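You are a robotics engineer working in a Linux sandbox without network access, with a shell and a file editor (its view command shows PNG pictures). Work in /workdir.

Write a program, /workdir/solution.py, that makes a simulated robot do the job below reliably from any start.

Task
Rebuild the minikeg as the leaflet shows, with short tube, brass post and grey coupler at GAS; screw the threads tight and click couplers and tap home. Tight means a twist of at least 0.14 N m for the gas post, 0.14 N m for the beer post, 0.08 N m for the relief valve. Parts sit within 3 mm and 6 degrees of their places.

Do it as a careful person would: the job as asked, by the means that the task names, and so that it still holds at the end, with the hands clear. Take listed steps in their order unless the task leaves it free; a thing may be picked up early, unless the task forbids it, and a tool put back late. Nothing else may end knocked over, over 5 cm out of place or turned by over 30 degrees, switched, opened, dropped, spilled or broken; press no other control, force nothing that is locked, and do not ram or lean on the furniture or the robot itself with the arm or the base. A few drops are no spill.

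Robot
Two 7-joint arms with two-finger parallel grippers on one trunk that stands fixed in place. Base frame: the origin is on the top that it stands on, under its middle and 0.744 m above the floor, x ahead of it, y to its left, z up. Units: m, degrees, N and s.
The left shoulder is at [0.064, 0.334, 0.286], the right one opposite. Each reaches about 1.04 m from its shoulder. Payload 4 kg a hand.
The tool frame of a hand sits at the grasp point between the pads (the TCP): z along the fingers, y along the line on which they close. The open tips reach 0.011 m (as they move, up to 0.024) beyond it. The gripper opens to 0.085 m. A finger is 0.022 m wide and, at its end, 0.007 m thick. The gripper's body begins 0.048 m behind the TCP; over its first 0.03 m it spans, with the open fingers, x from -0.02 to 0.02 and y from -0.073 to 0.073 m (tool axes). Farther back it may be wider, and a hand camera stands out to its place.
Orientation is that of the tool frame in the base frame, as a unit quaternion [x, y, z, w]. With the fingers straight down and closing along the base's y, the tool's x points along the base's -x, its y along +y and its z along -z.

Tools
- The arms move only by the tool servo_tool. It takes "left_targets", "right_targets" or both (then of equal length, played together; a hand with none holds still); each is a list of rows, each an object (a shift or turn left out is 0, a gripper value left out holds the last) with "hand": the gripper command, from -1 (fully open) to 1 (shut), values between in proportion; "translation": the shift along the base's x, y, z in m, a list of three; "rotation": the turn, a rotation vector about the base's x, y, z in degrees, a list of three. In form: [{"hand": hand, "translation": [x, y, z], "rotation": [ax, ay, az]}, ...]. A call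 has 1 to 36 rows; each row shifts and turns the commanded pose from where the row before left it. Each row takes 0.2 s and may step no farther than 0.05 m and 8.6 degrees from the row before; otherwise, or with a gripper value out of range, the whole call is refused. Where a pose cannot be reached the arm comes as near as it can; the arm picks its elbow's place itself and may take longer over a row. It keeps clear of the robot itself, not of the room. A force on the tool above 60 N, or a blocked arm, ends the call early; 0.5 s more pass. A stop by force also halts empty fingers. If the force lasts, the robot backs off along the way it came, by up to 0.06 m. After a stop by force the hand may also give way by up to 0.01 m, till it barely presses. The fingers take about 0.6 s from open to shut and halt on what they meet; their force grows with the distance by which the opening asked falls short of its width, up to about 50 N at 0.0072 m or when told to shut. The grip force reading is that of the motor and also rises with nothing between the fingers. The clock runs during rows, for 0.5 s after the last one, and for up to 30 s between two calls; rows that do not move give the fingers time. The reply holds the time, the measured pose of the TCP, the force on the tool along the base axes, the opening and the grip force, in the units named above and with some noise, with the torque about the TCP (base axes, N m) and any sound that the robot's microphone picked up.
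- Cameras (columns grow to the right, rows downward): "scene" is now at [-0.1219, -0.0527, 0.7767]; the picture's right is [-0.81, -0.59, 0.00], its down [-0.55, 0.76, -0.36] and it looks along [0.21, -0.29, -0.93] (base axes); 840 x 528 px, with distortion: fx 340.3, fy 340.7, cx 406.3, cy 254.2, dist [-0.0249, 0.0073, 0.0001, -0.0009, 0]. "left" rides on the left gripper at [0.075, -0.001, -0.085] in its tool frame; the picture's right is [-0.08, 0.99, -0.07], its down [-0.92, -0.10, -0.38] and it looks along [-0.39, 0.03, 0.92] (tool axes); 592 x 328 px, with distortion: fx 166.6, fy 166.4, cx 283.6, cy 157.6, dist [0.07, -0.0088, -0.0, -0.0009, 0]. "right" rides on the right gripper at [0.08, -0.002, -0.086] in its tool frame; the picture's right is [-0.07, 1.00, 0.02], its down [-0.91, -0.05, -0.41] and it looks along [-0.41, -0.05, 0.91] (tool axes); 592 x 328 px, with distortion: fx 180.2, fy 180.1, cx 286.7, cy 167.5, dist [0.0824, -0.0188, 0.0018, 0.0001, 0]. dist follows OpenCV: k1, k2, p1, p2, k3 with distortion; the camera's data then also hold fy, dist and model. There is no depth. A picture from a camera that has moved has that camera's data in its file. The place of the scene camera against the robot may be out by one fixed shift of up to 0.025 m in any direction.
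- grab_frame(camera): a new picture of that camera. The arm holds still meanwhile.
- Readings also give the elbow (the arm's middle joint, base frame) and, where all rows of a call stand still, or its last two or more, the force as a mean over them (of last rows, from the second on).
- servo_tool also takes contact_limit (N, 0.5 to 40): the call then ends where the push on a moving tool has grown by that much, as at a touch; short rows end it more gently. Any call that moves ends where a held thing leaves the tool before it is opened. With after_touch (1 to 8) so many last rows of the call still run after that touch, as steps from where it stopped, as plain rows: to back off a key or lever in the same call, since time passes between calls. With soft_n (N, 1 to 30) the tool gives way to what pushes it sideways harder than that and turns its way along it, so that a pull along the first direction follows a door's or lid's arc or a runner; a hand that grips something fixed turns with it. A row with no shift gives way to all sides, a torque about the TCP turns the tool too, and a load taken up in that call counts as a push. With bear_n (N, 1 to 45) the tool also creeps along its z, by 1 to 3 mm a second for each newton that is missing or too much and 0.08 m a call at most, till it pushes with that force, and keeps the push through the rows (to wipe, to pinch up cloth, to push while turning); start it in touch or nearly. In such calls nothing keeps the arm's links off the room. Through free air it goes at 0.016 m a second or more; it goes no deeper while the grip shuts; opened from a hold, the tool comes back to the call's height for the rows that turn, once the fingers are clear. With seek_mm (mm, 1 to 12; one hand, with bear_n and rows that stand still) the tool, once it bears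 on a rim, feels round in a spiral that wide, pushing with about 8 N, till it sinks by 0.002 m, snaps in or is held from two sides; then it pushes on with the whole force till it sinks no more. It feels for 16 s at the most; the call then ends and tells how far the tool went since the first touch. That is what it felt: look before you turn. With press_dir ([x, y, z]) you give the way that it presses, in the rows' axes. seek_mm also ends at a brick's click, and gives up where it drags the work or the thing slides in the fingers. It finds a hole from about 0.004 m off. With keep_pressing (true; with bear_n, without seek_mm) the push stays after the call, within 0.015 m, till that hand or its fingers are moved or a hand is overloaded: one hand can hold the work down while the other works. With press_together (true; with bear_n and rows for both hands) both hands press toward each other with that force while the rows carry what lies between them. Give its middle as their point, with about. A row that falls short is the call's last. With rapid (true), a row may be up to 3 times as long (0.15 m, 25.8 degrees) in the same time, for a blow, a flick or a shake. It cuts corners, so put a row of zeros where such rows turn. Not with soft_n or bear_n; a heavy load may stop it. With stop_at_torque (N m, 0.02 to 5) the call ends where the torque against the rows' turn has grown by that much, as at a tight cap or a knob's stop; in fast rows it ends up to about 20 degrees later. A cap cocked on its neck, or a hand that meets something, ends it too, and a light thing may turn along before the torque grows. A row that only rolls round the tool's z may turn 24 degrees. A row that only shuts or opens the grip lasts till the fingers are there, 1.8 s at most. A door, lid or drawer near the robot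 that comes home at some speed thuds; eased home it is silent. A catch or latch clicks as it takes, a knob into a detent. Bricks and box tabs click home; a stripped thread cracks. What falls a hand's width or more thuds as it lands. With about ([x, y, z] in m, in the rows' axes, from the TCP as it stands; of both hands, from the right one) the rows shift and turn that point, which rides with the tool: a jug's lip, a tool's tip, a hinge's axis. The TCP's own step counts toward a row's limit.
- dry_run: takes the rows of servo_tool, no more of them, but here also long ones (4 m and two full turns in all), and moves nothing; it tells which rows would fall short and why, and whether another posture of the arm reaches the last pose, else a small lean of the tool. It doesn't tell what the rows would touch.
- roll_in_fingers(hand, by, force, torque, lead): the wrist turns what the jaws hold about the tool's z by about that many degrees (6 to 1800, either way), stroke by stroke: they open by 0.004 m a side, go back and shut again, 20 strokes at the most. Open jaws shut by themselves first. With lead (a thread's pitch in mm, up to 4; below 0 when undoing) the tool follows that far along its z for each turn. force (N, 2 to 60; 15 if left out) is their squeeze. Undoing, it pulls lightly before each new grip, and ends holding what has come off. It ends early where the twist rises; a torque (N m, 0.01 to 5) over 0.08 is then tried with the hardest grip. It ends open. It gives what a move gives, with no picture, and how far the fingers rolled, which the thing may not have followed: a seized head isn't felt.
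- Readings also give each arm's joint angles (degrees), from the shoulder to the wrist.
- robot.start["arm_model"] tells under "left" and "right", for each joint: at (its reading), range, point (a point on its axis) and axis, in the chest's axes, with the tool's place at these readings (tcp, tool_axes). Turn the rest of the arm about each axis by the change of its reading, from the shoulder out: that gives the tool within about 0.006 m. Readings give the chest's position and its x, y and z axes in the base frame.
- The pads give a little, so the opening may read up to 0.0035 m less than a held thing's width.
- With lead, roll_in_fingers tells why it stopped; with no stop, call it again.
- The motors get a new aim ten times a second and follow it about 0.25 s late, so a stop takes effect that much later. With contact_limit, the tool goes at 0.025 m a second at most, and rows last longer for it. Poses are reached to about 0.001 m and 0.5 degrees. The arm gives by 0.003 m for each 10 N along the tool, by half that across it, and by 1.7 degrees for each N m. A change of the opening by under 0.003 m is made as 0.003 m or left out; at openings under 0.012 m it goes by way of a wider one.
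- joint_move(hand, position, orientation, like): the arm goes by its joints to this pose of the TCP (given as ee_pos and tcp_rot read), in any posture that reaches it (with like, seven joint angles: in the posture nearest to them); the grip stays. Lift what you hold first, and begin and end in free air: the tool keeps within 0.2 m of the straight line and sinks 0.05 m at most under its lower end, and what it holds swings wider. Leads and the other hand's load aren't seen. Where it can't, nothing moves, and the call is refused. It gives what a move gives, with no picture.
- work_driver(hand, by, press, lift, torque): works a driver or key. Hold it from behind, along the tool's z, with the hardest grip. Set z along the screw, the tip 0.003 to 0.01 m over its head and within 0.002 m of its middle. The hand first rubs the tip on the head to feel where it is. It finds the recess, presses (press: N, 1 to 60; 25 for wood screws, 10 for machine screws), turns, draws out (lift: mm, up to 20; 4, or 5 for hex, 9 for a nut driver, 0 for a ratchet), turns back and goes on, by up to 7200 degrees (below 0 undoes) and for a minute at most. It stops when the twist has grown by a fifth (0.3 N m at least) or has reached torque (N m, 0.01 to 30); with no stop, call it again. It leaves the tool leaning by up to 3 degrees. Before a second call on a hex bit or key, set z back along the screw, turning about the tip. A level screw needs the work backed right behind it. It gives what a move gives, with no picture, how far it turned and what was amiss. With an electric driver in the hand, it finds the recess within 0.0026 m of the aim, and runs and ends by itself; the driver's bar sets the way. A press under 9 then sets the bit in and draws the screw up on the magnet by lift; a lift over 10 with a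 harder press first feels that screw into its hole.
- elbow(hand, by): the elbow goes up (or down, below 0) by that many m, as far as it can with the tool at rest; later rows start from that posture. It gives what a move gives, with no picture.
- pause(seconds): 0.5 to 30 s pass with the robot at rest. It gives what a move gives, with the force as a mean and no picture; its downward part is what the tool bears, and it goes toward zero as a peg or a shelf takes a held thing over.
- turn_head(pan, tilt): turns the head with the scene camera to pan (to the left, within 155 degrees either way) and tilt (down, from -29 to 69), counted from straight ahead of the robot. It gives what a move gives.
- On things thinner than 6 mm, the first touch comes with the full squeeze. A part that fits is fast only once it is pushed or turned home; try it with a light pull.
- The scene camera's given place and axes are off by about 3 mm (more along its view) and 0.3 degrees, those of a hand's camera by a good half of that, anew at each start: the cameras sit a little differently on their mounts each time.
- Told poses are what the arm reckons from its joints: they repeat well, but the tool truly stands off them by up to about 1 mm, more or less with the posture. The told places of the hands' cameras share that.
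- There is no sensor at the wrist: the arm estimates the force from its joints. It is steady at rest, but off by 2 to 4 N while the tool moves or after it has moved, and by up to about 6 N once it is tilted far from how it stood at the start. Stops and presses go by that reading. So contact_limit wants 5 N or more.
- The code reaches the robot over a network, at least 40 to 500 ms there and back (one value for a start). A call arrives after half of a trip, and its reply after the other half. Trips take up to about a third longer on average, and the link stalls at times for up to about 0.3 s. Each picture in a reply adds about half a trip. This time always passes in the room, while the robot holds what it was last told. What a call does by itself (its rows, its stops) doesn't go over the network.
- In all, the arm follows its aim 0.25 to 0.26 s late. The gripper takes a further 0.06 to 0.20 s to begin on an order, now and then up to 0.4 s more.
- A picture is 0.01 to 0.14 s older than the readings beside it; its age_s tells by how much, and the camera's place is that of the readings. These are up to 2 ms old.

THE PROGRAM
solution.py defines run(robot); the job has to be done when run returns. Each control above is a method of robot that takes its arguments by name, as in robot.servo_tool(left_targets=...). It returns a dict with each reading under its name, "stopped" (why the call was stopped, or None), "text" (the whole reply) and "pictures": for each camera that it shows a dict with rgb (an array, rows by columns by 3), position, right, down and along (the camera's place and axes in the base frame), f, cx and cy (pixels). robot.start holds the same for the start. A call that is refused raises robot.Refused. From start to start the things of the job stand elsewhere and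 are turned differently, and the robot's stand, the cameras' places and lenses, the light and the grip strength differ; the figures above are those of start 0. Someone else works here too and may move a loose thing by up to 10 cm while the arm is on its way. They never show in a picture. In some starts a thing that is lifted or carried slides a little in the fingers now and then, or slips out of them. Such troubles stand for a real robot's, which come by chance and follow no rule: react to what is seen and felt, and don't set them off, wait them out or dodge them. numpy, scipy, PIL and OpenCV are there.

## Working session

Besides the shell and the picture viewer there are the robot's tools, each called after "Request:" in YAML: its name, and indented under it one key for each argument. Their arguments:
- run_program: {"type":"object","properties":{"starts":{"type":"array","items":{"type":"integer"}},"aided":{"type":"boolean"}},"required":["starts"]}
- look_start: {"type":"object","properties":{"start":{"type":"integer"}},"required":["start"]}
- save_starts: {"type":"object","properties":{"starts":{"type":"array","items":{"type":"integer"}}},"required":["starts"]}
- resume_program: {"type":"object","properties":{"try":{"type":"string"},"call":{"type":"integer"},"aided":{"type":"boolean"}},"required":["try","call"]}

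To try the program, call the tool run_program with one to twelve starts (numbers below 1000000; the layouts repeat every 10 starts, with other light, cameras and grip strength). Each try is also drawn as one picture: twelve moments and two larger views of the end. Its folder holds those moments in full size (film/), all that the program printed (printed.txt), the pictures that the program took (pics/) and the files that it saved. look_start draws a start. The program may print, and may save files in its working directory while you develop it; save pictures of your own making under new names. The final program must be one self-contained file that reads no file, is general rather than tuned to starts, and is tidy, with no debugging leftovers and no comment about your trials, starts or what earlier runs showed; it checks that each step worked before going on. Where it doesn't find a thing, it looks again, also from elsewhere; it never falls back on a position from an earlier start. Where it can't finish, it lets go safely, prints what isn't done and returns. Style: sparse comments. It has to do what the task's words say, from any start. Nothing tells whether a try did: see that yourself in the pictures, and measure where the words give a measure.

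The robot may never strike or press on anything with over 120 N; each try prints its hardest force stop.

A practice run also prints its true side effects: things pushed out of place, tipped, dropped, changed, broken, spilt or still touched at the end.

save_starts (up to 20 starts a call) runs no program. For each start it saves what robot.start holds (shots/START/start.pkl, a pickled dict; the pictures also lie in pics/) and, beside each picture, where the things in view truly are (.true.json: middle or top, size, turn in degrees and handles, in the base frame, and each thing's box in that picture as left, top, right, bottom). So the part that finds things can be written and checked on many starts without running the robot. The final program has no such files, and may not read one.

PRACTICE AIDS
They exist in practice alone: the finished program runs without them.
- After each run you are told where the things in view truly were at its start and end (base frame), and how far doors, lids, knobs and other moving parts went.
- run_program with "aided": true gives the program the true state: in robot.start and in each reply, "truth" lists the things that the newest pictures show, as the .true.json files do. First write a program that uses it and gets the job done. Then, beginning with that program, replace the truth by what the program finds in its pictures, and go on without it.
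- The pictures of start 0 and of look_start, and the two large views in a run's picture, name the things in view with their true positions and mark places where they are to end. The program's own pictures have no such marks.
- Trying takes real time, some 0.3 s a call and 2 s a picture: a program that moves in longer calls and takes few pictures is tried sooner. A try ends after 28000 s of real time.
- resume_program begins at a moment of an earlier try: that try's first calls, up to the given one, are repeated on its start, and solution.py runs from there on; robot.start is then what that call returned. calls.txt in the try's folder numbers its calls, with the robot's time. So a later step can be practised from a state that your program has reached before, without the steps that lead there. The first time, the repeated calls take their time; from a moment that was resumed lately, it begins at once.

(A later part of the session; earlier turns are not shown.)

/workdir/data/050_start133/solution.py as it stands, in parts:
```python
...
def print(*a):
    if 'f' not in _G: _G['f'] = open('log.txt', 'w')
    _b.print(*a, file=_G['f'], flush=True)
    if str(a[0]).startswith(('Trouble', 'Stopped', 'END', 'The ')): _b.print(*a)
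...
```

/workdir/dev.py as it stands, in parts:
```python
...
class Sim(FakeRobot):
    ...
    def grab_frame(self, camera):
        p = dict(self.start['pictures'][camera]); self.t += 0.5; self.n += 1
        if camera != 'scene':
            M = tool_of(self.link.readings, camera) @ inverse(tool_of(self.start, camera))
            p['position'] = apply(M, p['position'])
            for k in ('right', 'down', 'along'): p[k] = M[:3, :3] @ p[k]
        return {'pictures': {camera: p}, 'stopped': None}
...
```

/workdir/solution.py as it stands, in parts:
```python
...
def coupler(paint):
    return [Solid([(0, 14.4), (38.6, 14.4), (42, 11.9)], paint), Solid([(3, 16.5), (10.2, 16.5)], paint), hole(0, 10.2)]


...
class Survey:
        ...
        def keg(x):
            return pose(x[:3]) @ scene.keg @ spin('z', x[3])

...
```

Request:
run_program:
  starts: [163,164,165,166,167,168]

```text
start 163: the program ran to its end; ended at 2213 s after 1003 calls; force stops 0; side effects: none; picture: runs/062_start163/film.png
truly, at the start (base frame, m): party minikeg middle [0.22, -0.076, 0.077], turned -103.0 degrees; short dip tube middle [0.138, 0.267, 0.021], turned -143.0 degrees; poppet middle [0.162, 0.225, 0.005], turned 93.0 degrees; long dip tube middle [0.221, -0.327, 0.067], turned -170.0 degrees; poppet middle [0.251, -0.381, 0.053], turned 23.0 degrees; gas post middle [0.034, 0.098, 0.012], turned -1.0 degrees; gas coupler middle [0.012, 0.212, 0.012], turned -31.0 degrees; beer post middle [0.007, -0.158, 0.012], turned -6.0 degrees; beer coupler middle [0.133, -0.262, 0.015], turned -6.0 degrees; relief valve middle [0.189, 0.086, 0.009], turned -126.0 degrees; keg tap middle [0.263, -0.445, 0.061], turned -61.0 degrees; high oak block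 middle [0.251, -0.381, 0.019], turned -61.0 degrees; leaflet middle [0.487, 0.192, 0.132], turned -90.0 degrees
truly, at the end (base frame, m): party minikeg middle [0.219, -0.077, 0.077], turned -103.0 degrees; gas post middle [0.232, -0.02, 0.166], turned 122.0 degrees; gas coupler middle [0.242, -0.023, 0.194], turned -104.0 degrees; beer post middle [0.206, -0.133, 0.166], turned -57.0 degrees; beer coupler middle [0.206, -0.133, 0.194], turned -23.0 degrees; relief valve middle [0.188, -0.07, 0.159], turned 134.0 degrees; keg tap middle [0.187, -0.129, 0.236], turned -103.0 degrees; high oak block middle [0.251, -0.381, 0.019], turned -61.0 degrees

start 164: the program ran to its end; ended at 1479 s after 688 calls; force stops 0; side effects: none; picture: runs/062_start164/film.png
truly, at the start (base frame, m): party minikeg middle [0.276, -0.274, 0.073], turned -146.0 degrees; short dip tube middle [0.043, -0.439, 0.018], turned 72.0 degrees; poppet middle [0.407, -0.655, 0.016], turned 46.0 degrees; long dip tube middle [0.223, -0.08, 0.063], turned -140.0 degrees; poppet middle [0.214, -0.019, 0.049], turned -127.0 degrees; gas post middle [0.334, -0.049, 0.009], turned 22.0 degrees; gas coupler middle [0.288, -0.459, 0.009], turned -175.0 degrees; beer post middle [0.403, -0.465, 0.009], turned -64.0 degrees; beer coupler middle [0.182, 0.114, 0.011], turned 117.0 degrees; relief valve middle [0.441, -0.543, 0.006], turned -101.0 degrees; keg tap middle [0.225, 0.045, 0.057], turned 99.0 degrees; low oak block middle [0.212, -0.61, 0.006], turned 147.0 degrees
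truly, at the end (base frame, m): party minikeg middle [0.273, -0.269, 0.073], turned -151.0 degrees; poppet middle [0.222, -0.297, 0.165], turned 124.0 degrees; long dip tube middle [0.222, -0.297, 0.088], turned -157.0 degrees; poppet middle [0.323, -0.241, 0.165], turned -155.0 degrees; gas post middle [0.324, -0.241, 0.163], turned 53.0 degrees; gas coupler middle [0.328, -0.25, 0.19], turned -152.0 degrees; beer post middle [0.222, -0.298, 0.163], turned 120.0 degrees; beer coupler middle [0.222, -0.298, 0.19], turned -130.0 degrees; relief valve middle [0.257, -0.241, 0.155], turned -78.0 degrees; keg tap middle [0.212, -0.28, 0.233], turned -151.0 degrees; low oak block middle [0.212, -0.61, 0.006], turned 147.0 degrees; leaflet middle [-0.03, -0.688, 0.128], turned 87.0 degrees
Trouble with the beer coupler: it has slipped out of the hand

start 165: the program ran to its end; ended at 1664 s after 741 calls; force stops 0; side effects: none; picture: runs/062_start165/film.png
truly, at the start (base frame, m): party minikeg middle [0.219, -0.206, 0.076], turned 87.0 degrees; short dip tube middle [0.299, -0.376, 0.02], turned 5.0 degrees; poppet middle [0.181, -0.62, 0.018], turned -155.0 degrees; long dip tube middle [0.171, 0.007, 0.065], turned 41.0 degrees; poppet middle [0.198, 0.063, 0.051], turned 38.0 degrees; gas post middle [0.364, 0.074, 0.011], turned 61.0 degrees; gas coupler middle [0.364, -0.454, 0.011], turned -118.0 degrees; beer post middle [0.385, -0.076, 0.011], turned 95.0 degrees; beer coupler middle [0.397, -0.319, 0.014], turned -111.0 degrees; relief valve middle [0.243, -0.364, 0.008], turned 58.0 degrees; keg tap middle [0.242, 0.111, 0.059], turned 65.0 degrees; high oak block middle [0.198, 0.063, 0.018], turned 65.0 degrees
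truly, at the end (base frame, m): party minikeg middle [0.22, -0.206, 0.076], turned 87.0 degrees; poppet middle [0.222, -0.147, 0.167], turned -47.0 degrees; long dip tube middle [0.223, -0.148, 0.09], turned 35.0 degrees; poppet middle [0.216, -0.263, 0.167], turned 25.0 degrees; gas post middle [0.217, -0.264, 0.165], turned -63.0 degrees; gas coupler middle [0.207, -0.263, 0.192], turned 87.0 degrees; beer post middle [0.223, -0.148, 0.165], turned -2.0 degrees; beer coupler middle [0.223, -0.148, 0.192], turned -59.0 degrees; relief valve middle [0.252, -0.207, 0.158], turned 9.0 degrees; keg tap middle [0.243, -0.149, 0.235], turned 87.0 degrees; low oak block middle [0.096, -0.485, 0.008], turned 41.0 degrees
Trouble with the beer coupler: it has slipped out of the hand

start 166: the program ran to its end; ended at 1604 s after 745 calls; force stops 0; side effects: none; picture: runs/062_start166/film.png
truly, at the start (base frame, m): party minikeg middle [0.236, -0.266, 0.073], turned 98.0 degrees; short dip tube middle [0.326, -0.634, 0.017], turned 37.0 degrees; poppet middle [0.448, -0.34, 0.016], turned -17.0 degrees; long dip tube middle [0.171, -0.073, 0.063], turned 169.0 degrees; poppet middle [0.207, -0.022, 0.049], turned -140.0 degrees; gas post middle [0.329, -0.144, 0.008], turned -35.0 degrees; gas coupler middle [0.337, -0.425, 0.008], turned 16.0 degrees; beer post middle [0.418, 0.005, 0.008], turned -36.0 degrees; beer coupler middle [0.368, -0.556, 0.011], turned 72.0 degrees; relief valve middle [0.364, -0.503, 0.005], turned -27.0 degrees; keg tap middle [0.259, 0.017, 0.057], turned 55.0 degrees; low oak block middle [0.254, -0.574, 0.005], turned 87.0 degrees
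truly, at the end (base frame, m): party minikeg middle [0.237, -0.265, 0.073], turned 96.0 degrees; poppet middle [0.231, -0.208, 0.165], turned 23.0 degrees; poppet middle [0.244, -0.323, 0.165], turned -159.0 degrees; gas post middle [0.243, -0.323, 0.163], turned 36.0 degrees; gas coupler middle [0.234, -0.324, 0.19], turned 96.0 degrees; beer post middle [0.231, -0.208, 0.163], turned 111.0 degrees; beer coupler middle [0.231, -0.208, 0.19], turned -172.0 degrees; relief valve middle [0.269, -0.262, 0.155], turned 90.0 degrees; keg tap middle [0.251, -0.206, 0.232], turned 96.0 degrees; low oak block middle [0.254, -0.574, 0.005], turned 87.0 degrees; leaflet middle [-0.052, -0.628, 0.128], turned 90.0 degrees
Trouble with the gas coupler: it has slipped out of the hand

start 167: the program ran to its end; ended at 1646 s after 806 calls; force stops 0; side effects: none; picture: runs/062_start167/film.png
truly, at the start (base frame, m): party minikeg middle [0.265, -0.3, 0.074], turned -143.0 degrees; short dip tube middle [0.264, -0.664, 0.019], turned 165.0 degrees; poppet middle [0.385, -0.557, 0.017], turned -100.0 degrees; long dip tube middle [0.194, -0.083, 0.064], turned 100.0 degrees; poppet middle [0.18, -0.023, 0.05], turned 79.0 degrees; gas post middle [0.353, 0.055, 0.01], turned -160.0 degrees; gas coupler middle [0.361, -0.617, 0.009], turned -18.0 degrees; beer post middle [0.317, -0.069, 0.01], turned 177.0 degrees; beer coupler middle [0.427, -0.536, 0.012], turned 69.0 degrees; keg tap middle [0.187, 0.042, 0.058], turned 102.0 degrees; low oak block middle [0.197, -0.56, 0.007], turned 61.0 degrees
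truly, at the end (base frame, m): party minikeg middle [0.264, -0.299, 0.074], turned -143.0 degrees; poppet middle [0.218, -0.334, 0.166], turned -60.0 degrees; poppet middle [0.311, -0.264, 0.166], turned 62.0 degrees; gas post middle [0.311, -0.265, 0.164], turned 7.0 degrees; gas coupler middle [0.317, -0.272, 0.191], turned -143.0 degrees; beer post middle [0.218, -0.334, 0.164], turned 172.0 degrees; beer coupler middle [0.218, -0.334, 0.191], turned 77.0 degrees; relief valve middle [0.245, -0.274, 0.156], turned 14.0 degrees; keg tap middle [0.206, -0.318, 0.233], turned -144.0 degrees; low oak block middle [0.197, -0.56, 0.007], turned 61.0 degrees; leaflet middle [-0.079, -0.623, 0.129], turned 85.0 degrees
Trouble with the gas coupler: it has slipped out of the hand
Trouble with the gas coupler: it has slipped out of the hand
Trouble with the beer coupler: it has slipped out of the hand

start 168: the program ran to its end; ended at 1545 s after 714 calls; force stops 0; side effects: none; picture: runs/062_start168/film.png
truly, at the start (base frame, m): party minikeg middle [0.29, -0.29, 0.075], turned -22.0 degrees; short dip tube middle [0.194, -0.517, 0.019], turned 28.0 degrees; poppet middle [0.336, -0.583, 0.018], turned 178.0 degrees; long dip tube middle [0.226, -0.065, 0.065], turned -52.0 degrees; poppet middle [0.223, -0.003, 0.051], turned 152.0 degrees; gas post middle [0.465, -0.489, 0.01], turned -64.0 degrees; gas coupler middle [0.392, -0.602, 0.01], turned 79.0 degrees; beer post middle [0.373, -0.003, 0.01], turned -40.0 degrees; beer coupler middle [0.354, 0.113, 0.013], turned -35.0 degrees; relief valve middle [0.465, -0.605, 0.007], turned -47.0 degrees; keg tap middle [0.239, 0.06, 0.059], turned 94.0 degrees; low oak block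 middle [0.26, -0.588, 0.007], turned 85.0 degrees; high oak block middle [0.223, -0.003, 0.017], turned 94.0 degrees; leaflet middle [0.05, -0.617, 0.13], turned 94.0 degrees
truly, at the end (base frame, m): party minikeg middle [0.29, -0.291, 0.075], turned -24.0 degrees; gas post middle [0.237, -0.267, 0.165], turned 83.0 degrees; gas coupler middle [0.241, -0.258, 0.192], turned -24.0 degrees; beer post middle [0.343, -0.315, 0.165], turned -54.0 degrees; beer coupler middle [0.343, -0.315, 0.192], turned -33.0 degrees; relief valve middle [0.277, -0.32, 0.157], turned -167.0 degrees; keg tap middle [0.335, -0.333, 0.234], turned -24.0 degrees; leaflet middle [0.05, -0.617, 0.13], turned 94.0 degrees; low oak block middle [0.26, -0.588, 0.007], turned 85.0 degrees
```

```bash
cd /workdir
cat > /tmp/chk.py <<'E'
import numpy as np
# keg(x,y,z,turn), gas post, gas coupler(+turn), beer post, beer coupler, valve, tap(+turn)
D={157:[(264,-299,74,-144),(311,-265,164),(317,-273,191,-144),(217,-333,164),(217,-333,191),(245,-273,156),(206,-317,233,-145)],
158:[(289,-291,75,-25),(237,-266,165),(240,-257,192,-21),(342,-315,165),(342,-315,192),(276,-320,157),(334,-333,234,-25)],
159:[(301,-280,73,54),(267,-327,163),(259,-321,190,54),(335,-233,163),(335,-233,190),(327,-299,155),(351,-244,232,55)],
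160:[(232,-300,74,88),(230,-358,163),(220,-358,190,88),(235,-242,163),(235,-242,190),(264,-302,156),(255,-244,233,86)],
161:[(305,-256,70,-65),(280,-203,159),(289,-199,186,-65),(329,-308,159),(329,-308,186),(276,-269,152),(311,-317,229,-65)],
162:[(294,-298,73,104),(308,-354,163),(298,-356,190,105),(280,-241,163),(280,-241,190),(325,-290,155),(299,-236,232,104)],
163:[(219,-77,77,-103),(232,-20,166),(242,-23,194,-104),(206,-133,166),(206,-133,194),(188,-70,159),(187,-129,236,-103)],
164:[(273,-269,73,-151),(324,-241,163),(328,-250,190,-152),(222,-298,163),(222,-298,190),(257,-241,155),(212,-280,233,-151)],
165:[(220,-206,76,87),(217,-264,165),(207,-263,192,87),(223,-148,165),(223,-148,192),(252,-207,158),(243,-149,235,87)],
166:[(237,-265,73,96),(243,-323,163),(234,-324,190,96),(231,-208,163),(231,-208,190),(269,-262,155),(251,-206,232,96)],
167:[(264,-299,74,-143),(311,-265,164),(317,-272,191,-143),(218,-334,164),(218,-334,191),(245,-274,156),(206,-318,233,-144)],
168:[(290,-291,75,-24),(237,-267,165),(241,-258,192,-24),(343,-315,165),(343,-315,192),(277,-320,157),(335,-333,234,-24)]}
R=[]
for s,d in D.items():
    k=np.array(d[0][:3],float);a=np.radians(d[0][3]);M=np.array([[np.cos(a),np.sin(a),0],[-np.sin(a),np.cos(a),0],[0,0,1]])
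    R.append([M@(np.array(p[:3])-k) for p in d[1:]])
R=np.array(R);m=np.median(R,0);print(m.round(1))
for (s,d),r in zip(D.items(),R): print(s,np.linalg.norm(r-m,axis=1).round(1),'spouts',d[2][3]-d[0][3],d[6][3]-d[0][3])
E
python /tmp/chk.py; for r in runs/06[12]_*; do cmp $r/solution.py solution.py; done; grep -n "#" solution.py | head -40; grep -n "^import\|^from\|print(" solution.py; python -m pyflakes solution.py 2>&1 | head
```

```text
[[-5.81e+01  0.00e+00  9.00e+01]
 [-5.82e+01  1.01e+01  1.17e+02]
 [ 5.80e+01 -0.00e+00  9.00e+01]
 [ 5.80e+01 -0.00e+00  1.17e+02]
 [ 1.00e-01 -3.20e+01  8.20e+01]
 [ 5.80e+01 -1.99e+01  1.59e+02]]
157 [0.1 0.  0.1 0.1 0.2 0.6] spouts 0 -1
158 [0.7 0.6 0.7 0.7 0.4 1. ] spouts 4 0
159 [0.2 0.4 0.2 0.2 0.3 0.8] spouts 0 1
160 [1.  1.  1.4 1.4 1.  1.7] spouts 0 -2
161 [1.2 1.1 1.3 1.3 0.6 0.5] spouts 0 0
162 [0.3 0.9 0.7 0.7 0.2 1. ] spouts 1 0
163 [1.1 0.4 1.1 0.6 0.2 0.4] spouts -1 0
164 [0.2 0.9 0.9 0.9 0.4 1.2] spouts -1 0
165 [1.  1.2 1.  1.  0.6 0.2] spouts 0 0
166 [0.3 0.9 0.7 0.7 0.5 0.8] spouts 0 0
167 [1.1 0.5 0.4 0.4 0.6 0.3] spouts 0 -1
168 [0.4 0.1 0.4 0.4 0.3 0.3] spouts 0 0
34:# ---------------------------------------------------------------- geometry
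175:# ---------------------------------------------------------------- the kit (sizes in mm, origin at a part's foot)
211:# Of thin, shiny parts that lie on their side, a picture shows the highlight rather than the outline.
222:# How a part can rest: its tilt, its roll about its own axis, and the turn after which it looks the same.
242:# How deep a part may stand in a block's hole.
267:# ---------------------------------------------------------------- pictures
485:# ---------------------------------------------------------------- the robot
947:# ---------------------------------------------------------------- what is known of the room
1212:# ---------------------------------------------------------------- telling parts from pictures
1214:# For each paint, a mix of the logarithms of red, green and blue, and how much it at least exceeds that of the surroundings.
1308:# ---------------------------------------------------------------- finding the big things
1480:# ---------------------------------------------------------------- looking round
1858:# ---------------------------------------------------------------- taking hold of parts
1860:# Where a part is gripped: height along its axis, width there, and how far the fingertips may reach past that point (mm).
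2169:# ---------------------------------------------------------------- putting the keg together
2340:        # A post that takes its thread in a firm grip can jolt a loose poppet out of the other port.
2:from collections import Counter
3:from contextlib import suppress
4:from copy import copy
5:from dataclasses import dataclass, replace
6:from functools import cached_property
7:from itertools import islice, pairwise, product
9:import cv2
10:import numpy as np
11:from scipy.sparse.csgraph import dijkstra
12:from scipy.spatial.transform import Rotation
1834:                print(f'The {seat.kind} is missing from the {seat.port} port')
2193:                print(f'Trouble with the {seat.kind}: {trouble}')
2412:            print(f'The {seat.kind} may not point the right way')
2456:        print(f'Stopped: {trouble}. Not fitted:', ', '.join(f'{seat.kind} ({seat.port})' for seat in scene.empty_seats()))
python3.13: No module named pyflakes
```

View /workdir/runs/062_start163/film.png

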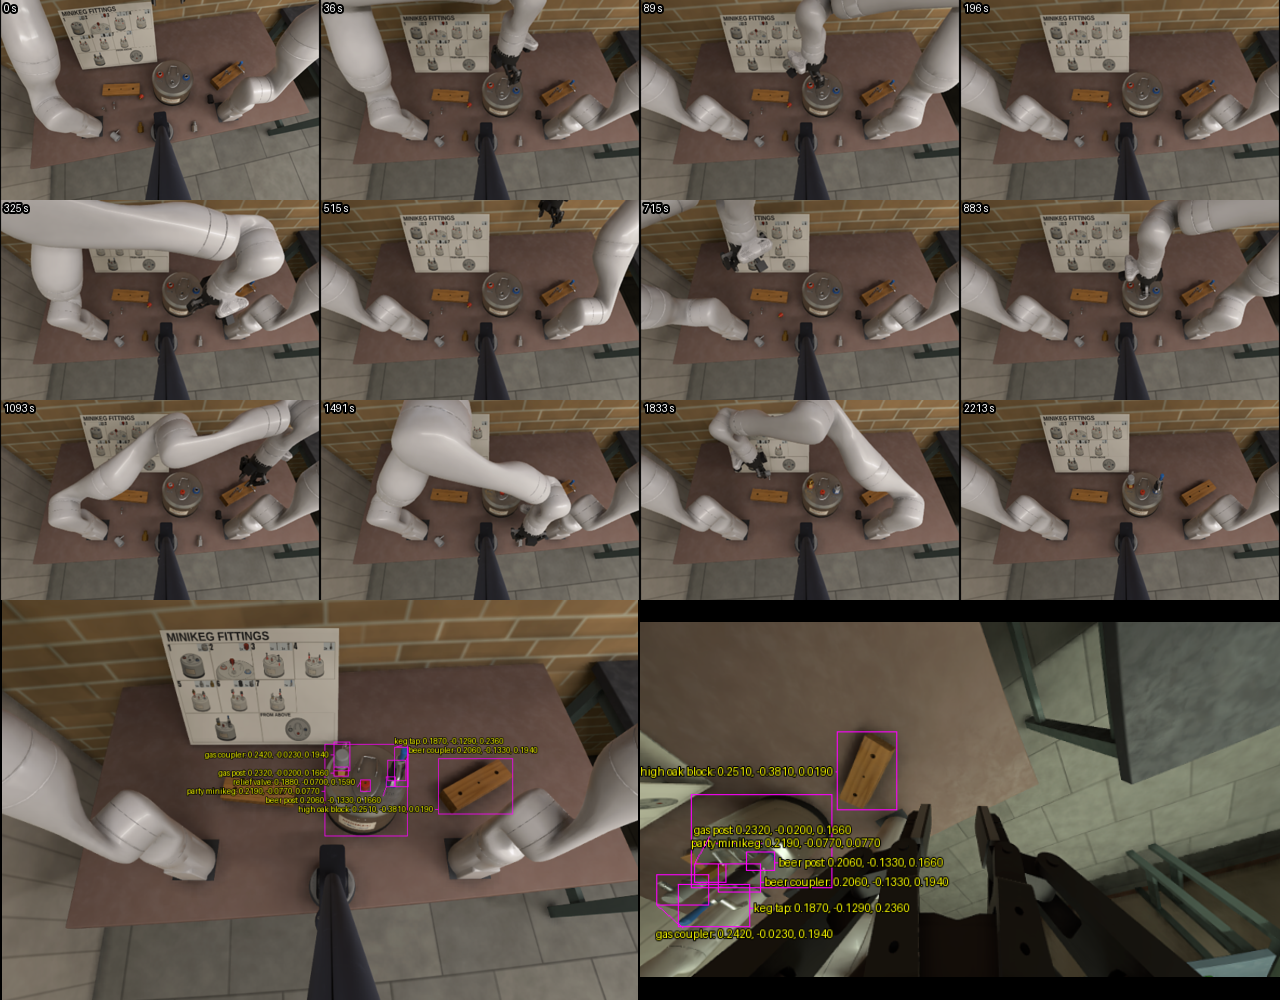

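View /workdir/runs/062_start167/film.png

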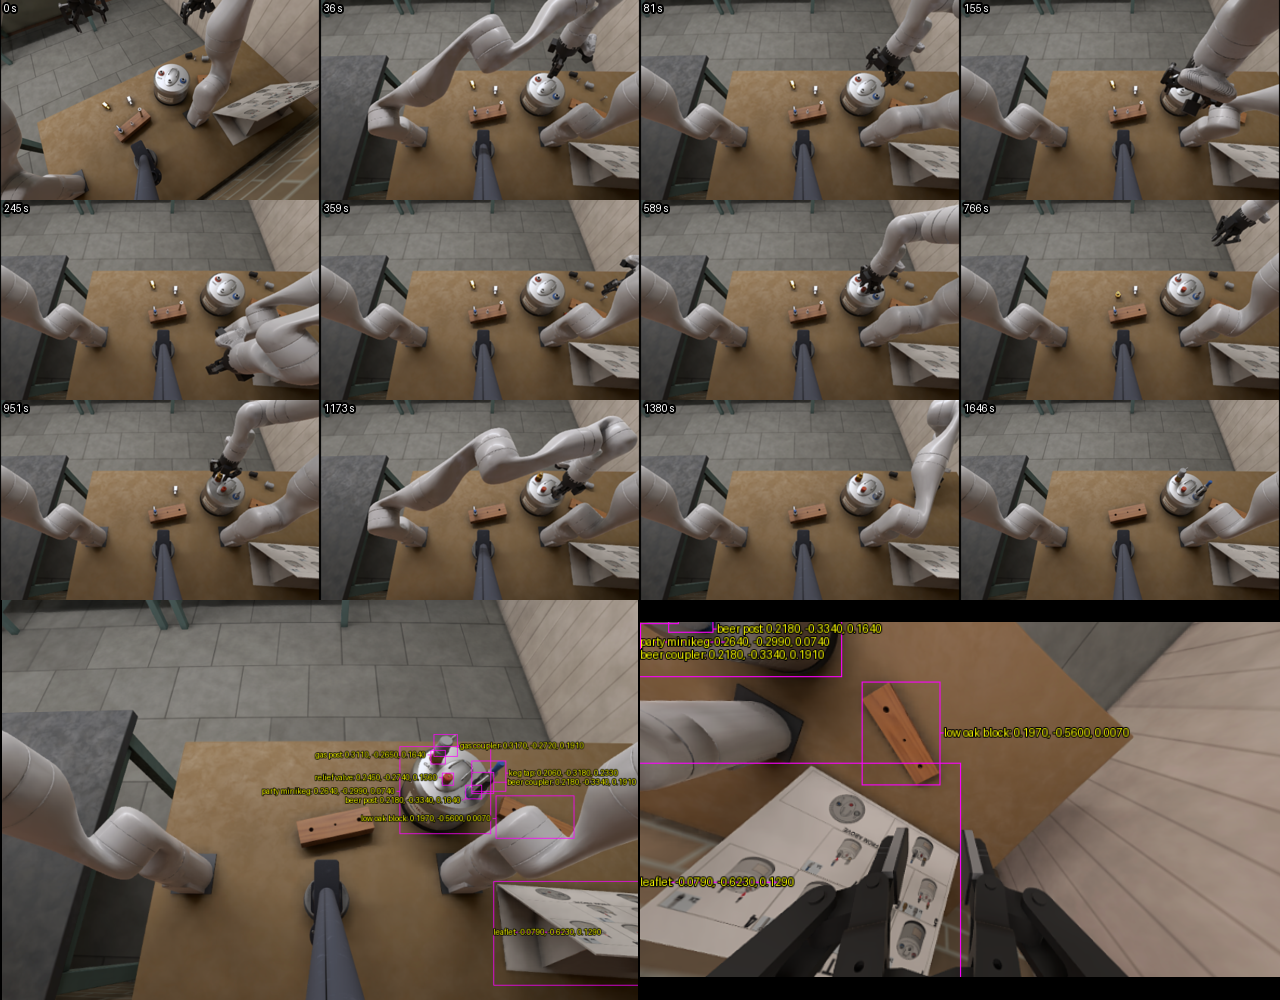

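```bash
cd /workdir && cmp solution.py final_061.py && cat exp_stop.py && ls runs | grep "^05[12]" && for r in runs/05[12]_*; do echo $r; cat $r/printed.txt | head -60; tail -45 $r/solution.py | head -5; head -3 $r/calls.txt; done
```

```text
import numpy as np
from scipy.spatial.transform import Rotation
def run(robot):
    S={'r':robot.start}
    h=min(('left','right'), key=lambda h: S['r'][h+'_ee_pos'][2])
    def servo(rows): S['r']=robot.servo_tool(**{h+'_targets':rows})
    def truth(): return {x['name']:x for c in ('scene',h) for x in robot.grab_frame(camera=c)['truth']}
    def hd():
        R=Rotation.from_quat(S['r'][h+'_tcp_rot']).as_matrix(); return np.degrees(np.arctan2(R[1,0],R[0,0]))
    for name,dz in (('beer post',0.007),('gas post',0.007),('relief valve',0.021)):
        servo([{'translation':[0,0,0.02]}]*3); T=truth()
        d=np.array(T[name]['centre'])+[0,0,dz+0.06]-S['r'][h+'_ee_pos']; a=(T[name]['yaw']-hd())%60-30
        servo([{'translation':(d/5).tolist(),'rotation':[0,0,a/5]}]*5); servo([{'translation':[0,0,-0.01]}]*6)
        out=[T[name]['yaw']-T['party minikeg']['yaw']]; servo([{'hand':1}])
        for k in range(6):
            servo([{'rotation':[0,0,-2]}]); T=truth(); out.append((T[name]['yaw']-T['party minikeg']['yaw'], S['r'][h+'_ft_torque'][2]))
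        print(name, *out); servo([{'hand':1-40/42.5}])
    servo([{'translation':[0,0,0.02]}]*3)
051_start44
052_start40
runs/051_start44
beer post 256.0 (255.0, 0.23) (255.0, 0.76) (255.0, 0.84) (254.0, 0.87) (254.0, 0.97) (254.0, 0.81)
gas post 180.0 (179.0, 0.42) (179.0, 1.04) (179.0, 1.08) (180.0, 0.87) (180.0, 1.06) (180.0, 0.89)
relief valve 99.0 (98.0, 0.1) (97.0, 0.47) (97.0, 0.58) (97.0, 0.47) (97.0, 0.38) (97.0, 0.43)
import numpy as np
from scipy.spatial.transform import Rotation
def run(robot):
    S={'r':robot.start}
    h=min(('left','right'), key=lambda h: S['r'][h+'_ee_pos'][2])
1 2.6 s joint_move
2 5.1 s joint_move
3 7.7 s joint_move
runs/052_start40
beer post -15.0 (-15.0, 0.37) (-14.0, 0.71) (-14.0, 0.76) (-14.0, 0.65) (-14.0, 0.59) (-14.0, 0.55)
gas post -120.0 (-120.0, 0.62) (-120.0, 0.71) (-120.0, 0.77) (-120.0, 0.66) (-120.0, 0.57) (-120.0, 0.55)
relief valve -149.0 (-150.0, -0.04) (-151.0, 0.17) (-151.0, 0.17) (-151.0, 0.23) (-151.0, 0.24) (-151.0, 0.27)
import numpy as np
from scipy.spatial.transform import Rotation
def run(robot):
    S={'r':robot.start}
    h=min(('left','right'), key=lambda h: S['r'][h+'_ee_pos'][2])
1 2.7 s joint_move
2 5.3 s joint_move
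3 7.8 s joint_move
```

```bash
cd /workdir && sed -n 1,75p src/70_handling.py; grep -n "HOVER *[,=]" src/*.py | head -3; sed -n 1,60p src/20_parts.py
```

```text
# ---------------------------------------------------------------- taking hold of parts

# Where a part is gripped: height along its axis, width there, and how far the fingertips may reach past that point (mm).
STANDING_GRIP = {'relief valve': (18, 20, 6), 'short tube': (43.3, 16, 4), 'long tube': (126.3, 16, 4), 'poppet': (31, 5.8, 8),
                 'gas post': (15, 26, 9), 'beer post': (15, 26, 9), 'gas coupler': (24, 28.8, 10), 'beer coupler': (24, 28.8, 10),
                 'tap': (28, 19.8, 8)}
LYING_GRIP = {'relief valve': (18, 20, 7), 'short tube': (27, 8.6, 5), 'long tube': (105, 8.6, 5), 'poppet': (19, 12, 6),
              'gas post': (16, 30, 7), 'beer post': (16, 30, 7), 'gas coupler': (14, 33, 6), 'beer coupler': (25, 28.8, 8),
              'tap': (56, 13, 5)}
SPARE_GRIPS = {'relief valve': [(18, 20, 2)], 'short tube': [(height, 8.6, 3) for height in (4, 14)],
               'long tube': [(height, 8.6, 5) for height in (12, 40, 64, 85)], 'poppet': [(11, 12, 3), (36, 5.8, 3)],
               'gas post': [(8, 30, 2), (43, 15.2, 3)], 'beer post': [(8, 30, 2), (43, 15.2, 3)],
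               'gas coupler': [(8, 33, 2)], 'beer coupler': [(8, 33, 2), (32, 28.8, 2)], 'tap': [(4, 10, 5), (68, 14, 2)]}
HIGH_POST_GRIP = (20, 26, 4)
SLIM, SPOUTED = ('short tube', 'long tube', 'poppet', 'tap'), ('gas coupler', 'tap')
PAD_HALF, SLACK, HOVER = 11 * MM, 14 * MM, 0.07


@dataclass
class Grip:
    """A way to hold a part: the part's pose in the tool's frame, its width between the pads, and the opening to come in with."""
    kind: str
    T: np.ndarray
    width: float
    opening: float
    cost: float

    @property
    def slant(self):
        """Degrees between the hand and the part's axis; zero from straight above its top."""
        return degrees_between(self.T[:3, 2], -UP)

    def free_length(self):
        """How far the part's foot stands out below the fingertips."""
        return apply(inverse(self.T), [[x, 0, tip_reach(self.width)] for x in (-PAD_HALF, PAD_HALF)])[:, 2].min()

    def fouls(self):
        """Whether the pads would meet a wider band of the part."""
        x, y, z = apply(self.T, np.vstack([solid.corners for solid in SHAPES[self.kind]])).T
        return ((np.abs(x) < PAD_HALF) & (np.abs(y) > self.width / 2 + 2 * MM) & (z < tip_reach(self.width))).any()

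    def can_stand(self):
        """Whether the hand can stand the part on the table."""
        balls = hand_balls(self.opening)
        return self.kind not in ('long tube', 'tap') and (apply(inverse(self.T), balls[:, :3])[:, 2] - balls[:, 3]).min() > 2 * MM


def make_grips(part, options, slack, aside=0.0):
    """Grips from a band on the part, the direction of the hand's x, its lean and its cant, leaving out those too near the table.
    The band lies that far aside, toward the pads' lower corners."""
    found, floor = [], part.foot + part.buried
    for height, width, wanted, direction, lean, cant, cost in options:
        tool = from_above(apply(part.T, [0, 0, height * MM]), direction) @ spin('x', cant) @ spin('y', lean)
        tool = tool @ pose([aside * np.sign(lean), 0, 0])
        dip = np.abs(tool[2, :2]) @ [PAD_HALF, (width * MM + slack) / 2 + 7 * MM] + 1.5 * MM * (width > 15)
        past = min(wanted * MM, (tool[2, 3] - floor - dip) / -tool[2, 2])
        if past > 1.4 * MM:
            held = inverse(tool @ pose([0, 0, past - tip_reach(width * MM)])) @ part.T
            found.append(Grip(part.kind, held, width * MM, width * MM + slack, cost + 2 * (1 - past / (wanted * MM))))
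    return found


def grips(part, slack):
    """The ways to grip a resting part across its axis."""
    kind, axis = part.kind, part.T[:3, 2]
    if part.lying:
        options = [(*LYING_GRIP[kind], heading(axis) + turn, lean, 0, 0) for turn in (0, 180) for lean in range(-40, 41, 10)]
        return make_grips(part, options, slack)
    (height, width, past), leans = STANDING_GRIP[kind], (0, 15, -15, 30, -30, 45, 60)
    if axis[2] < 0:
        height, width, past, leans = min(height, LENGTH[kind] / MM - 15), 8.6 if 'tube' in kind else width, 2, (60, 70)
    turns = (0, 180) if kind in SPOUTED else range(30, 390, 60 if kind in POSTS else 30)
    options = [(height, width, past + 5 * ('tube' in kind and not lean), heading(part.T[:3, 0]) + turn, lean, 0, abs(lean) / 40)
src/70_handling.py:18:PAD_HALF, SLACK, HOVER = 11 * MM, 14 * MM, 0.07
src/70_handling.py:128:                ways = self.planner.approaches(arm, [part.T @ inverse(g.T) for g in alike], opening, HOVER, skip=[part, *skip])
src/70_handling.py:133:        return self.planner.approaches(arm, [T @ inverse(grip.T) for T in places], grip.opening, HOVER, grip, skip)


# ---------------------------------------------------------------- the kit (sizes in mm, origin at a part's foot)

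def post(paint):
    return [Solid([(0, 13), (26, 13)], paint, sides=6), Solid([(26, 12.7), (29, 12.6), (29.6, 11.2)], paint, weight=0.5),
            Solid([(29.6, 7.6), (46.7, 7.6), (48, 6.3)], paint), hole(0, 9.8), hole(48, 4.1)]


def coupler(paint):
    return [Solid([(0, 14.4), (38.6, 14.4), (42, 11.9)], paint), Solid([(3, 16.5), (10.2, 16.5)], paint), hole(0, 10.2)]


def tube(length, radius=4.3):
    return [Solid([(length - 1.3, 8), (length, 8)]), Solid([(0, radius), (length - 1.3, radius)]), hole(length, 3.5)]


def pipe(start, end, radius, **more):
    """A steel pipe between two points (x, z)."""
    out, up = np.subtract(end, start)
    place = pose([start[0] * MM, 0, start[1] * MM]) @ spin('y', np.degrees(np.arctan2(out, up)))
    return Solid([(0, radius), (np.hypot(out, up), radius)], place=place, **more)


SHAPES = {
    'relief valve': [Solid([(8.8, 10), (26, 10), (27, 9)], 'red'), Solid([(0, 4.3), (8.8, 4.3)], 'brass', weight=1.5),
                     Solid([(27, 2.2), (29, 2.2)], 'pin', weight=0.5)],
    'short tube': tube(44),
    'long tube': tube(127),
    'poppet': [Solid([(7.5, 5.9), (20, 6.1)]), Solid([(20, 2.9), (39.5, 2.9), (41, 1.8)]), Solid([(0, 2.8), (7.5, 2.8)], weight=0.5)],
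    'gas post': post('brass'),
    'beer post': post('steel'),
    'gas coupler': coupler('grey') + [pipe((14.3, 30), (35.5, 30), 3.6, weight=1.5)],
    'beer coupler': coupler('black') + [hole(42, 5.5)],
    'tap': [Solid([(15, 9.9), (38.7, 9.9), (41, 7.5)]), Solid([(41, 4), (69.4, 7), (73, 5.5)], 'blue'),
            Solid([(0, 5), (15, 5)], weight=0.3), pipe((9.8, 30.3), (39.7, 30.3), 3.5), pipe((39.7, 30.3), (46, 21), 3.5, weight=0.5)],
}

# Of thin, shiny parts that lie on their side, a picture shows the highlight rather than the outline.
HIGHLIGHTS = {
    'short tube': tube(44, 3),
    'long tube': tube(127, 3),
    'poppet': [Solid([(8.5, 5), (19, 5)], weight=0.7), Solid([(19, 1.9), (40, 1.9), (41, 1.3)]), Solid([(0.3, 1.7), (8.5, 1.7)])],
}
TUBE_ENDS = [Solid([(125.7, 7.6), (127, 7.6)]), Solid([(0.1, 4.3), (125.7, 4.3)], weight=0), hole(0, 3.8)]

POSTS = ('gas post', 'beer post')
LENGTH = {kind: max(s.corners[:, 2].max() for s in solids if s.paint != 'hole') for kind, solids in SHAPES.items()}

# How a part can rest: its tilt, its roll about its own axis, and the turn after which it looks the same.
RESTS = {
    'relief valve': [(90, 0, 360), (0, 0, 0), (180, 0, 0)],
    'short tube': [(0, 0, 0), (84.6, 0, 360), (180, 0, 0)],
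    'long tube': [(88.2, 0, 360), (0, 0, 0)],
    'poppet': [(0, 0, 0), (90, 0, 360)],
    'gas post': [(90, 0, 360), (0, 0, 60), (180, 0, 60)],
    'beer post': [(90, 0, 360), (0, 0, 60), (180, 0, 60)],
    'gas coupler': [(93.5, 73, 360), (93.5, -73, 360), (0, 0, 360), (180, 0, 360)],
    'beer coupler': [(93.9, 0, 360), (0, 0, 0), (180, 0, 0)],
    'tap': [(90, 82, 360), (90, -82, 360), (0, 0, 360)],
```

```bash
cd /workdir
cat > exp_end.py <<'E'
import numpy as np
from scipy.spatial.transform import Rotation
def run(robot):
    S={'r':robot.pause(seconds=0.5)}
    def truth(cs): return {x['name']:x for c in cs for x in robot.grab_frame(camera=c)['truth']}
    K=truth(('scene','left','right'))['party minikeg']['centre']
    h=min(('left','right'), key=lambda h: np.linalg.norm(np.subtract(S['r'][h+'_ee_pos'],K)))
    def servo(rows,**k): S['r']=robot.servo_tool(**{h+'_targets':rows},**k)
    R=Rotation.from_quat(S['r'][h+'_tcp_rot']).as_matrix()
    print(h,S['r'][h+'_ee_pos'],R.round(2).tolist())
    servo([{'hand':1-44/42.5}])
    for name,post,dz in (('keg tap','beer post',0.006),('gas coupler','gas post',0.015)):
        T=truth(('scene','left','right')); k=T['party minikeg']; a=np.radians(k['yaw'])
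        xy=T[post]['centre'][:2] if post in T else np.array(k['centre'][:2])+(0.058 if 'beer' in post else -0.058)*np.array([np.cos(a),np.sin(a)])
        p=np.array(S['r'][h+'_ee_pos']); d=np.array([*xy,T[name]['centre'][2]+dz])-p
        servo([{'translation':[d[0]/6,d[1]/6,0]}]*6); servo([{'translation':[0,0,d[2]/10]}]*10,contact_limit=8)
        T=truth(('scene',h)); out=[(T[name]['yaw']-T['party minikeg']['yaw'], post in T and T[post]['yaw']-T['party minikeg']['yaw'])]; servo([{'hand':1}])
        w=S['r'][h+'_gripper_width']
        for _ in range(6):
            servo([{'rotation':[0,0,-2]}]); T=truth(('scene',h))
            out.append((T[name]['yaw']-T['party minikeg']['yaw'], post in T and T[post]['yaw']-T['party minikeg']['yaw'], S['r'][h+'_ft_torque'][2]))
        print(name,w,*out); servo([{'hand':1-44/42.5}]); servo([{'translation':[0,0,-d[2]/6]}]*6)
E
cp exp_end.py solution.py
```

```text
(no output)
```

Request:
resume_program:
  try: "061_start158"
  call: 737
  aided: true

```text
start 158: the program ran to its end; ended at 1617 s after 61 calls; force stops 0; side effects: none; picture: runs/063_start158/film.png
truly, at the start (base frame, m): party minikeg middle [0.29, -0.29, 0.075], turned -22.0 degrees; short dip tube middle [0.194, -0.517, 0.019], turned 28.0 degrees; poppet middle [0.336, -0.583, 0.018], turned 178.0 degrees; long dip tube middle [0.226, -0.065, 0.065], turned -52.0 degrees; poppet middle [0.223, -0.003, 0.051], turned 152.0 degrees; gas post middle [0.465, -0.489, 0.01], turned -64.0 degrees; gas coupler middle [0.392, -0.602, 0.01], turned 79.0 degrees; beer post middle [0.373, -0.003, 0.01], turned -40.0 degrees; beer coupler middle [0.354, 0.113, 0.013], turned -35.0 degrees; relief valve middle [0.465, -0.605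, 0.007], turned -47.0 degrees; keg tap middle [0.239, 0.06, 0.059], turned 94.0 degrees; low oak block middle [0.26, -0.588, 0.007], turned 85.0 degrees; leaflet middle [0.05, -0.617, 0.13], turned 94.0 degrees; high oak block middle [0.223, -0.003, 0.017], turned 94.0 degrees
truly, at the end (base frame, m): party minikeg middle [0.289, -0.291, 0.075], turned -25.0 degrees; gas post middle [0.237, -0.266, 0.165], turned 80.0 degrees; gas coupler middle [0.241, -0.257, 0.192], turned -23.0 degrees; beer post middle [0.342, -0.315, 0.165], turned 20.0 degrees; beer coupler middle [0.342, -0.315, 0.192], turned -20.0 degrees; relief valve middle [0.276, -0.32, 0.157], turned -45.0 degrees; keg tap middle [0.33, -0.331, 0.234], turned -37.0 degrees; high oak block middle [0.223, -0.003, 0.017], turned 93.0 degrees; low oak block middle [0.26, -0.588, 0.007], turned 85.0 degrees
right [0.3428, -0.3144, 0.3123] [[0.42, 0.91, -0.0], [0.91, -0.42, -0.0], [-0.0, -0.0, -1.0]]
keg tap 0.0201 (0.0, 46.0) (-2.0, 46.0, 0.23) (-4.0, 46.0, 0.17) (-6.0, 46.0, 0.2) (-8.0, 45.0, 0.19) (-10.0, 45.0, 0.26) (-12.0, 45.0, 0.25)
gas coupler 0.0289 (4.0, 107.0) (2.0, 105.0, 0.38) (2.0, 105.0, 0.89) (2.0, 105.0, 1.01) (2.0, 105.0, 0.76) (2.0, 105.0, 0.69) (2.0, 105.0, 0.6)
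```

```bash
cd /workdir && cp final_061.py solution.py && cmp solution.py runs/062_start168/solution.py && echo "restored"
```

```text
restored
```

```bash
cd /workdir
cat > exp_pull.py <<'E'
import numpy as np
def run(robot):
    S={'r':robot.pause(seconds=0.5)}; h='right'
    def truth(): return {x['name']:x for c in ('scene',h) for x in robot.grab_frame(camera=c)['truth']}
    def servo(rows,**k): S['r']=robot.servo_tool(**{h+'_targets':rows},**k)
    servo([{'hand':1-44/42.5}])
    for name,post,dz in (('keg tap','beer post',0.006),('gas coupler','gas post',0.015)):
        T=truth(); d=np.array([*T[post]['centre'][:2],T[name]['centre'][2]+dz])-S['r'][h+'_ee_pos']
        servo([{'translation':[d[0]/6,d[1]/6,0]}]*6); servo([{'translation':[0,0,d[2]/10]}]*10)
        servo([{'translation':[0,0,-0.002]}]); servo([{'translation':[0,0,0.002]},{},{}]); print('free',S['r'][h+'_ft_force'])
        servo([{'hand':1}]); f0=S['r'][h+'_ft_force'][2]; print(name,S['r'][h+'_gripper_width'],S['r'][h+'_ee_pos'][2],f0)
        for _ in range(6):
            servo([{'translation':[0,0,0.0008]},{},{}]); T=truth(); r=S['r']
            print('  z',r[h+'_ee_pos'][2],'Fz',r[h+'_ft_force'][2],{n:T[n]['centre'][2] for n in ('party minikeg','beer coupler','keg tap','gas coupler') if n in T},r.get('heard'))
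            if abs(r[h+'_ft_force'][2]-f0)>9: break
        servo([{'hand':1-44/42.5}]); servo([{'translation':[0,0,-d[2]/6]}]*6)
E
cp exp_pull.py solution.py
```

```text
(no output)
```

Request:
resume_program:
  try: "061_start158"
  call: 737
  aided: true

```text
start 158: the program ran to its end; ended at 1618 s after 41 calls; force stops 0; side effects: none; picture: runs/064_start158/film.png
truly, at the start (base frame, m): party minikeg middle [0.29, -0.29, 0.075], turned -22.0 degrees; short dip tube middle [0.194, -0.517, 0.019], turned 28.0 degrees; poppet middle [0.336, -0.583, 0.018], turned 178.0 degrees; long dip tube middle [0.226, -0.065, 0.065], turned -52.0 degrees; poppet middle [0.223, -0.003, 0.051], turned 152.0 degrees; gas post middle [0.465, -0.489, 0.01], turned -64.0 degrees; gas coupler middle [0.392, -0.602, 0.01], turned 79.0 degrees; beer post middle [0.373, -0.003, 0.01], turned -40.0 degrees; beer coupler middle [0.354, 0.113, 0.013], turned -35.0 degrees; relief valve middle [0.465, -0.605, 0.007], turned -47.0 degrees; keg tap middle [0.239, 0.06, 0.059], turned 94.0 degrees; low oak block middle [0.26, -0.588, 0.007], turned 85.0 degrees; leaflet middle [0.05, -0.617, 0.13], turned 94.0 degrees; high oak block middle [0.223, -0.003, 0.017], turned 94.0 degrees
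truly, at the end (base frame, m): party minikeg middle [0.289, -0.291, 0.075], turned -25.0 degrees; gas post middle [0.237, -0.266, 0.165], turned 82.0 degrees; gas coupler middle [0.24, -0.257, 0.192], turned -21.0 degrees; beer post middle [0.342, -0.315, 0.165], turned 21.0 degrees; beer coupler middle [0.342, -0.315, 0.192], turned -8.0 degrees; relief valve middle [0.276, -0.32, 0.157], turned -45.0 degrees; keg tap middle [0.333, -0.333, 0.234], turned -25.0 degrees; high oak block middle [0.223, -0.003, 0.017], turned 93.0 degrees; low oak block middle [0.26, -0.588, 0.007], turned 85.0 degrees
free [-0.8, 1.2, -0.8]
keg tap 0.0201 0.2407 -0.3
  z 0.2407 Fz -3.3 {'party minikeg': 0.075, 'beer coupler': 0.192, 'keg tap': 0.234, 'gas coupler': 0.192} None
  z 0.2408 Fz -7.0 {'party minikeg': 0.075, 'beer coupler': 0.192, 'keg tap': 0.234, 'gas coupler': 0.192} None
  z 0.2408 Fz -7.2 {'party minikeg': 0.075, 'beer coupler': 0.192, 'keg tap': 0.234, 'gas coupler': 0.192} None
  z 0.2411 Fz -10.1 {'party minikeg': 0.075, 'beer coupler': 0.192, 'keg tap': 0.235, 'gas coupler': 0.192} None
free [0.4, 1.4, -2.1]
gas coupler 0.0289 0.2064 -1.9
  z 0.2064 Fz -5.4 {'party minikeg': 0.075, 'beer coupler': 0.192, 'keg tap': 0.234, 'gas coupler': 0.192} None
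  z 0.2064 Fz -8.9 {'party minikeg': 0.075, 'beer coupler': 0.192, 'keg tap': 0.234, 'gas coupler': 0.192} None
  z 0.2065 Fz -11.9 {'party minikeg': 0.075, 'beer coupler': 0.192, 'keg tap': 0.234, 'gas coupler': 0.192} None
```

```bash
cd /workdir && cp final_061.py solution.py && cmp solution.py runs/062_start168/solution.py && echo "restored"
```

```text
restored
```

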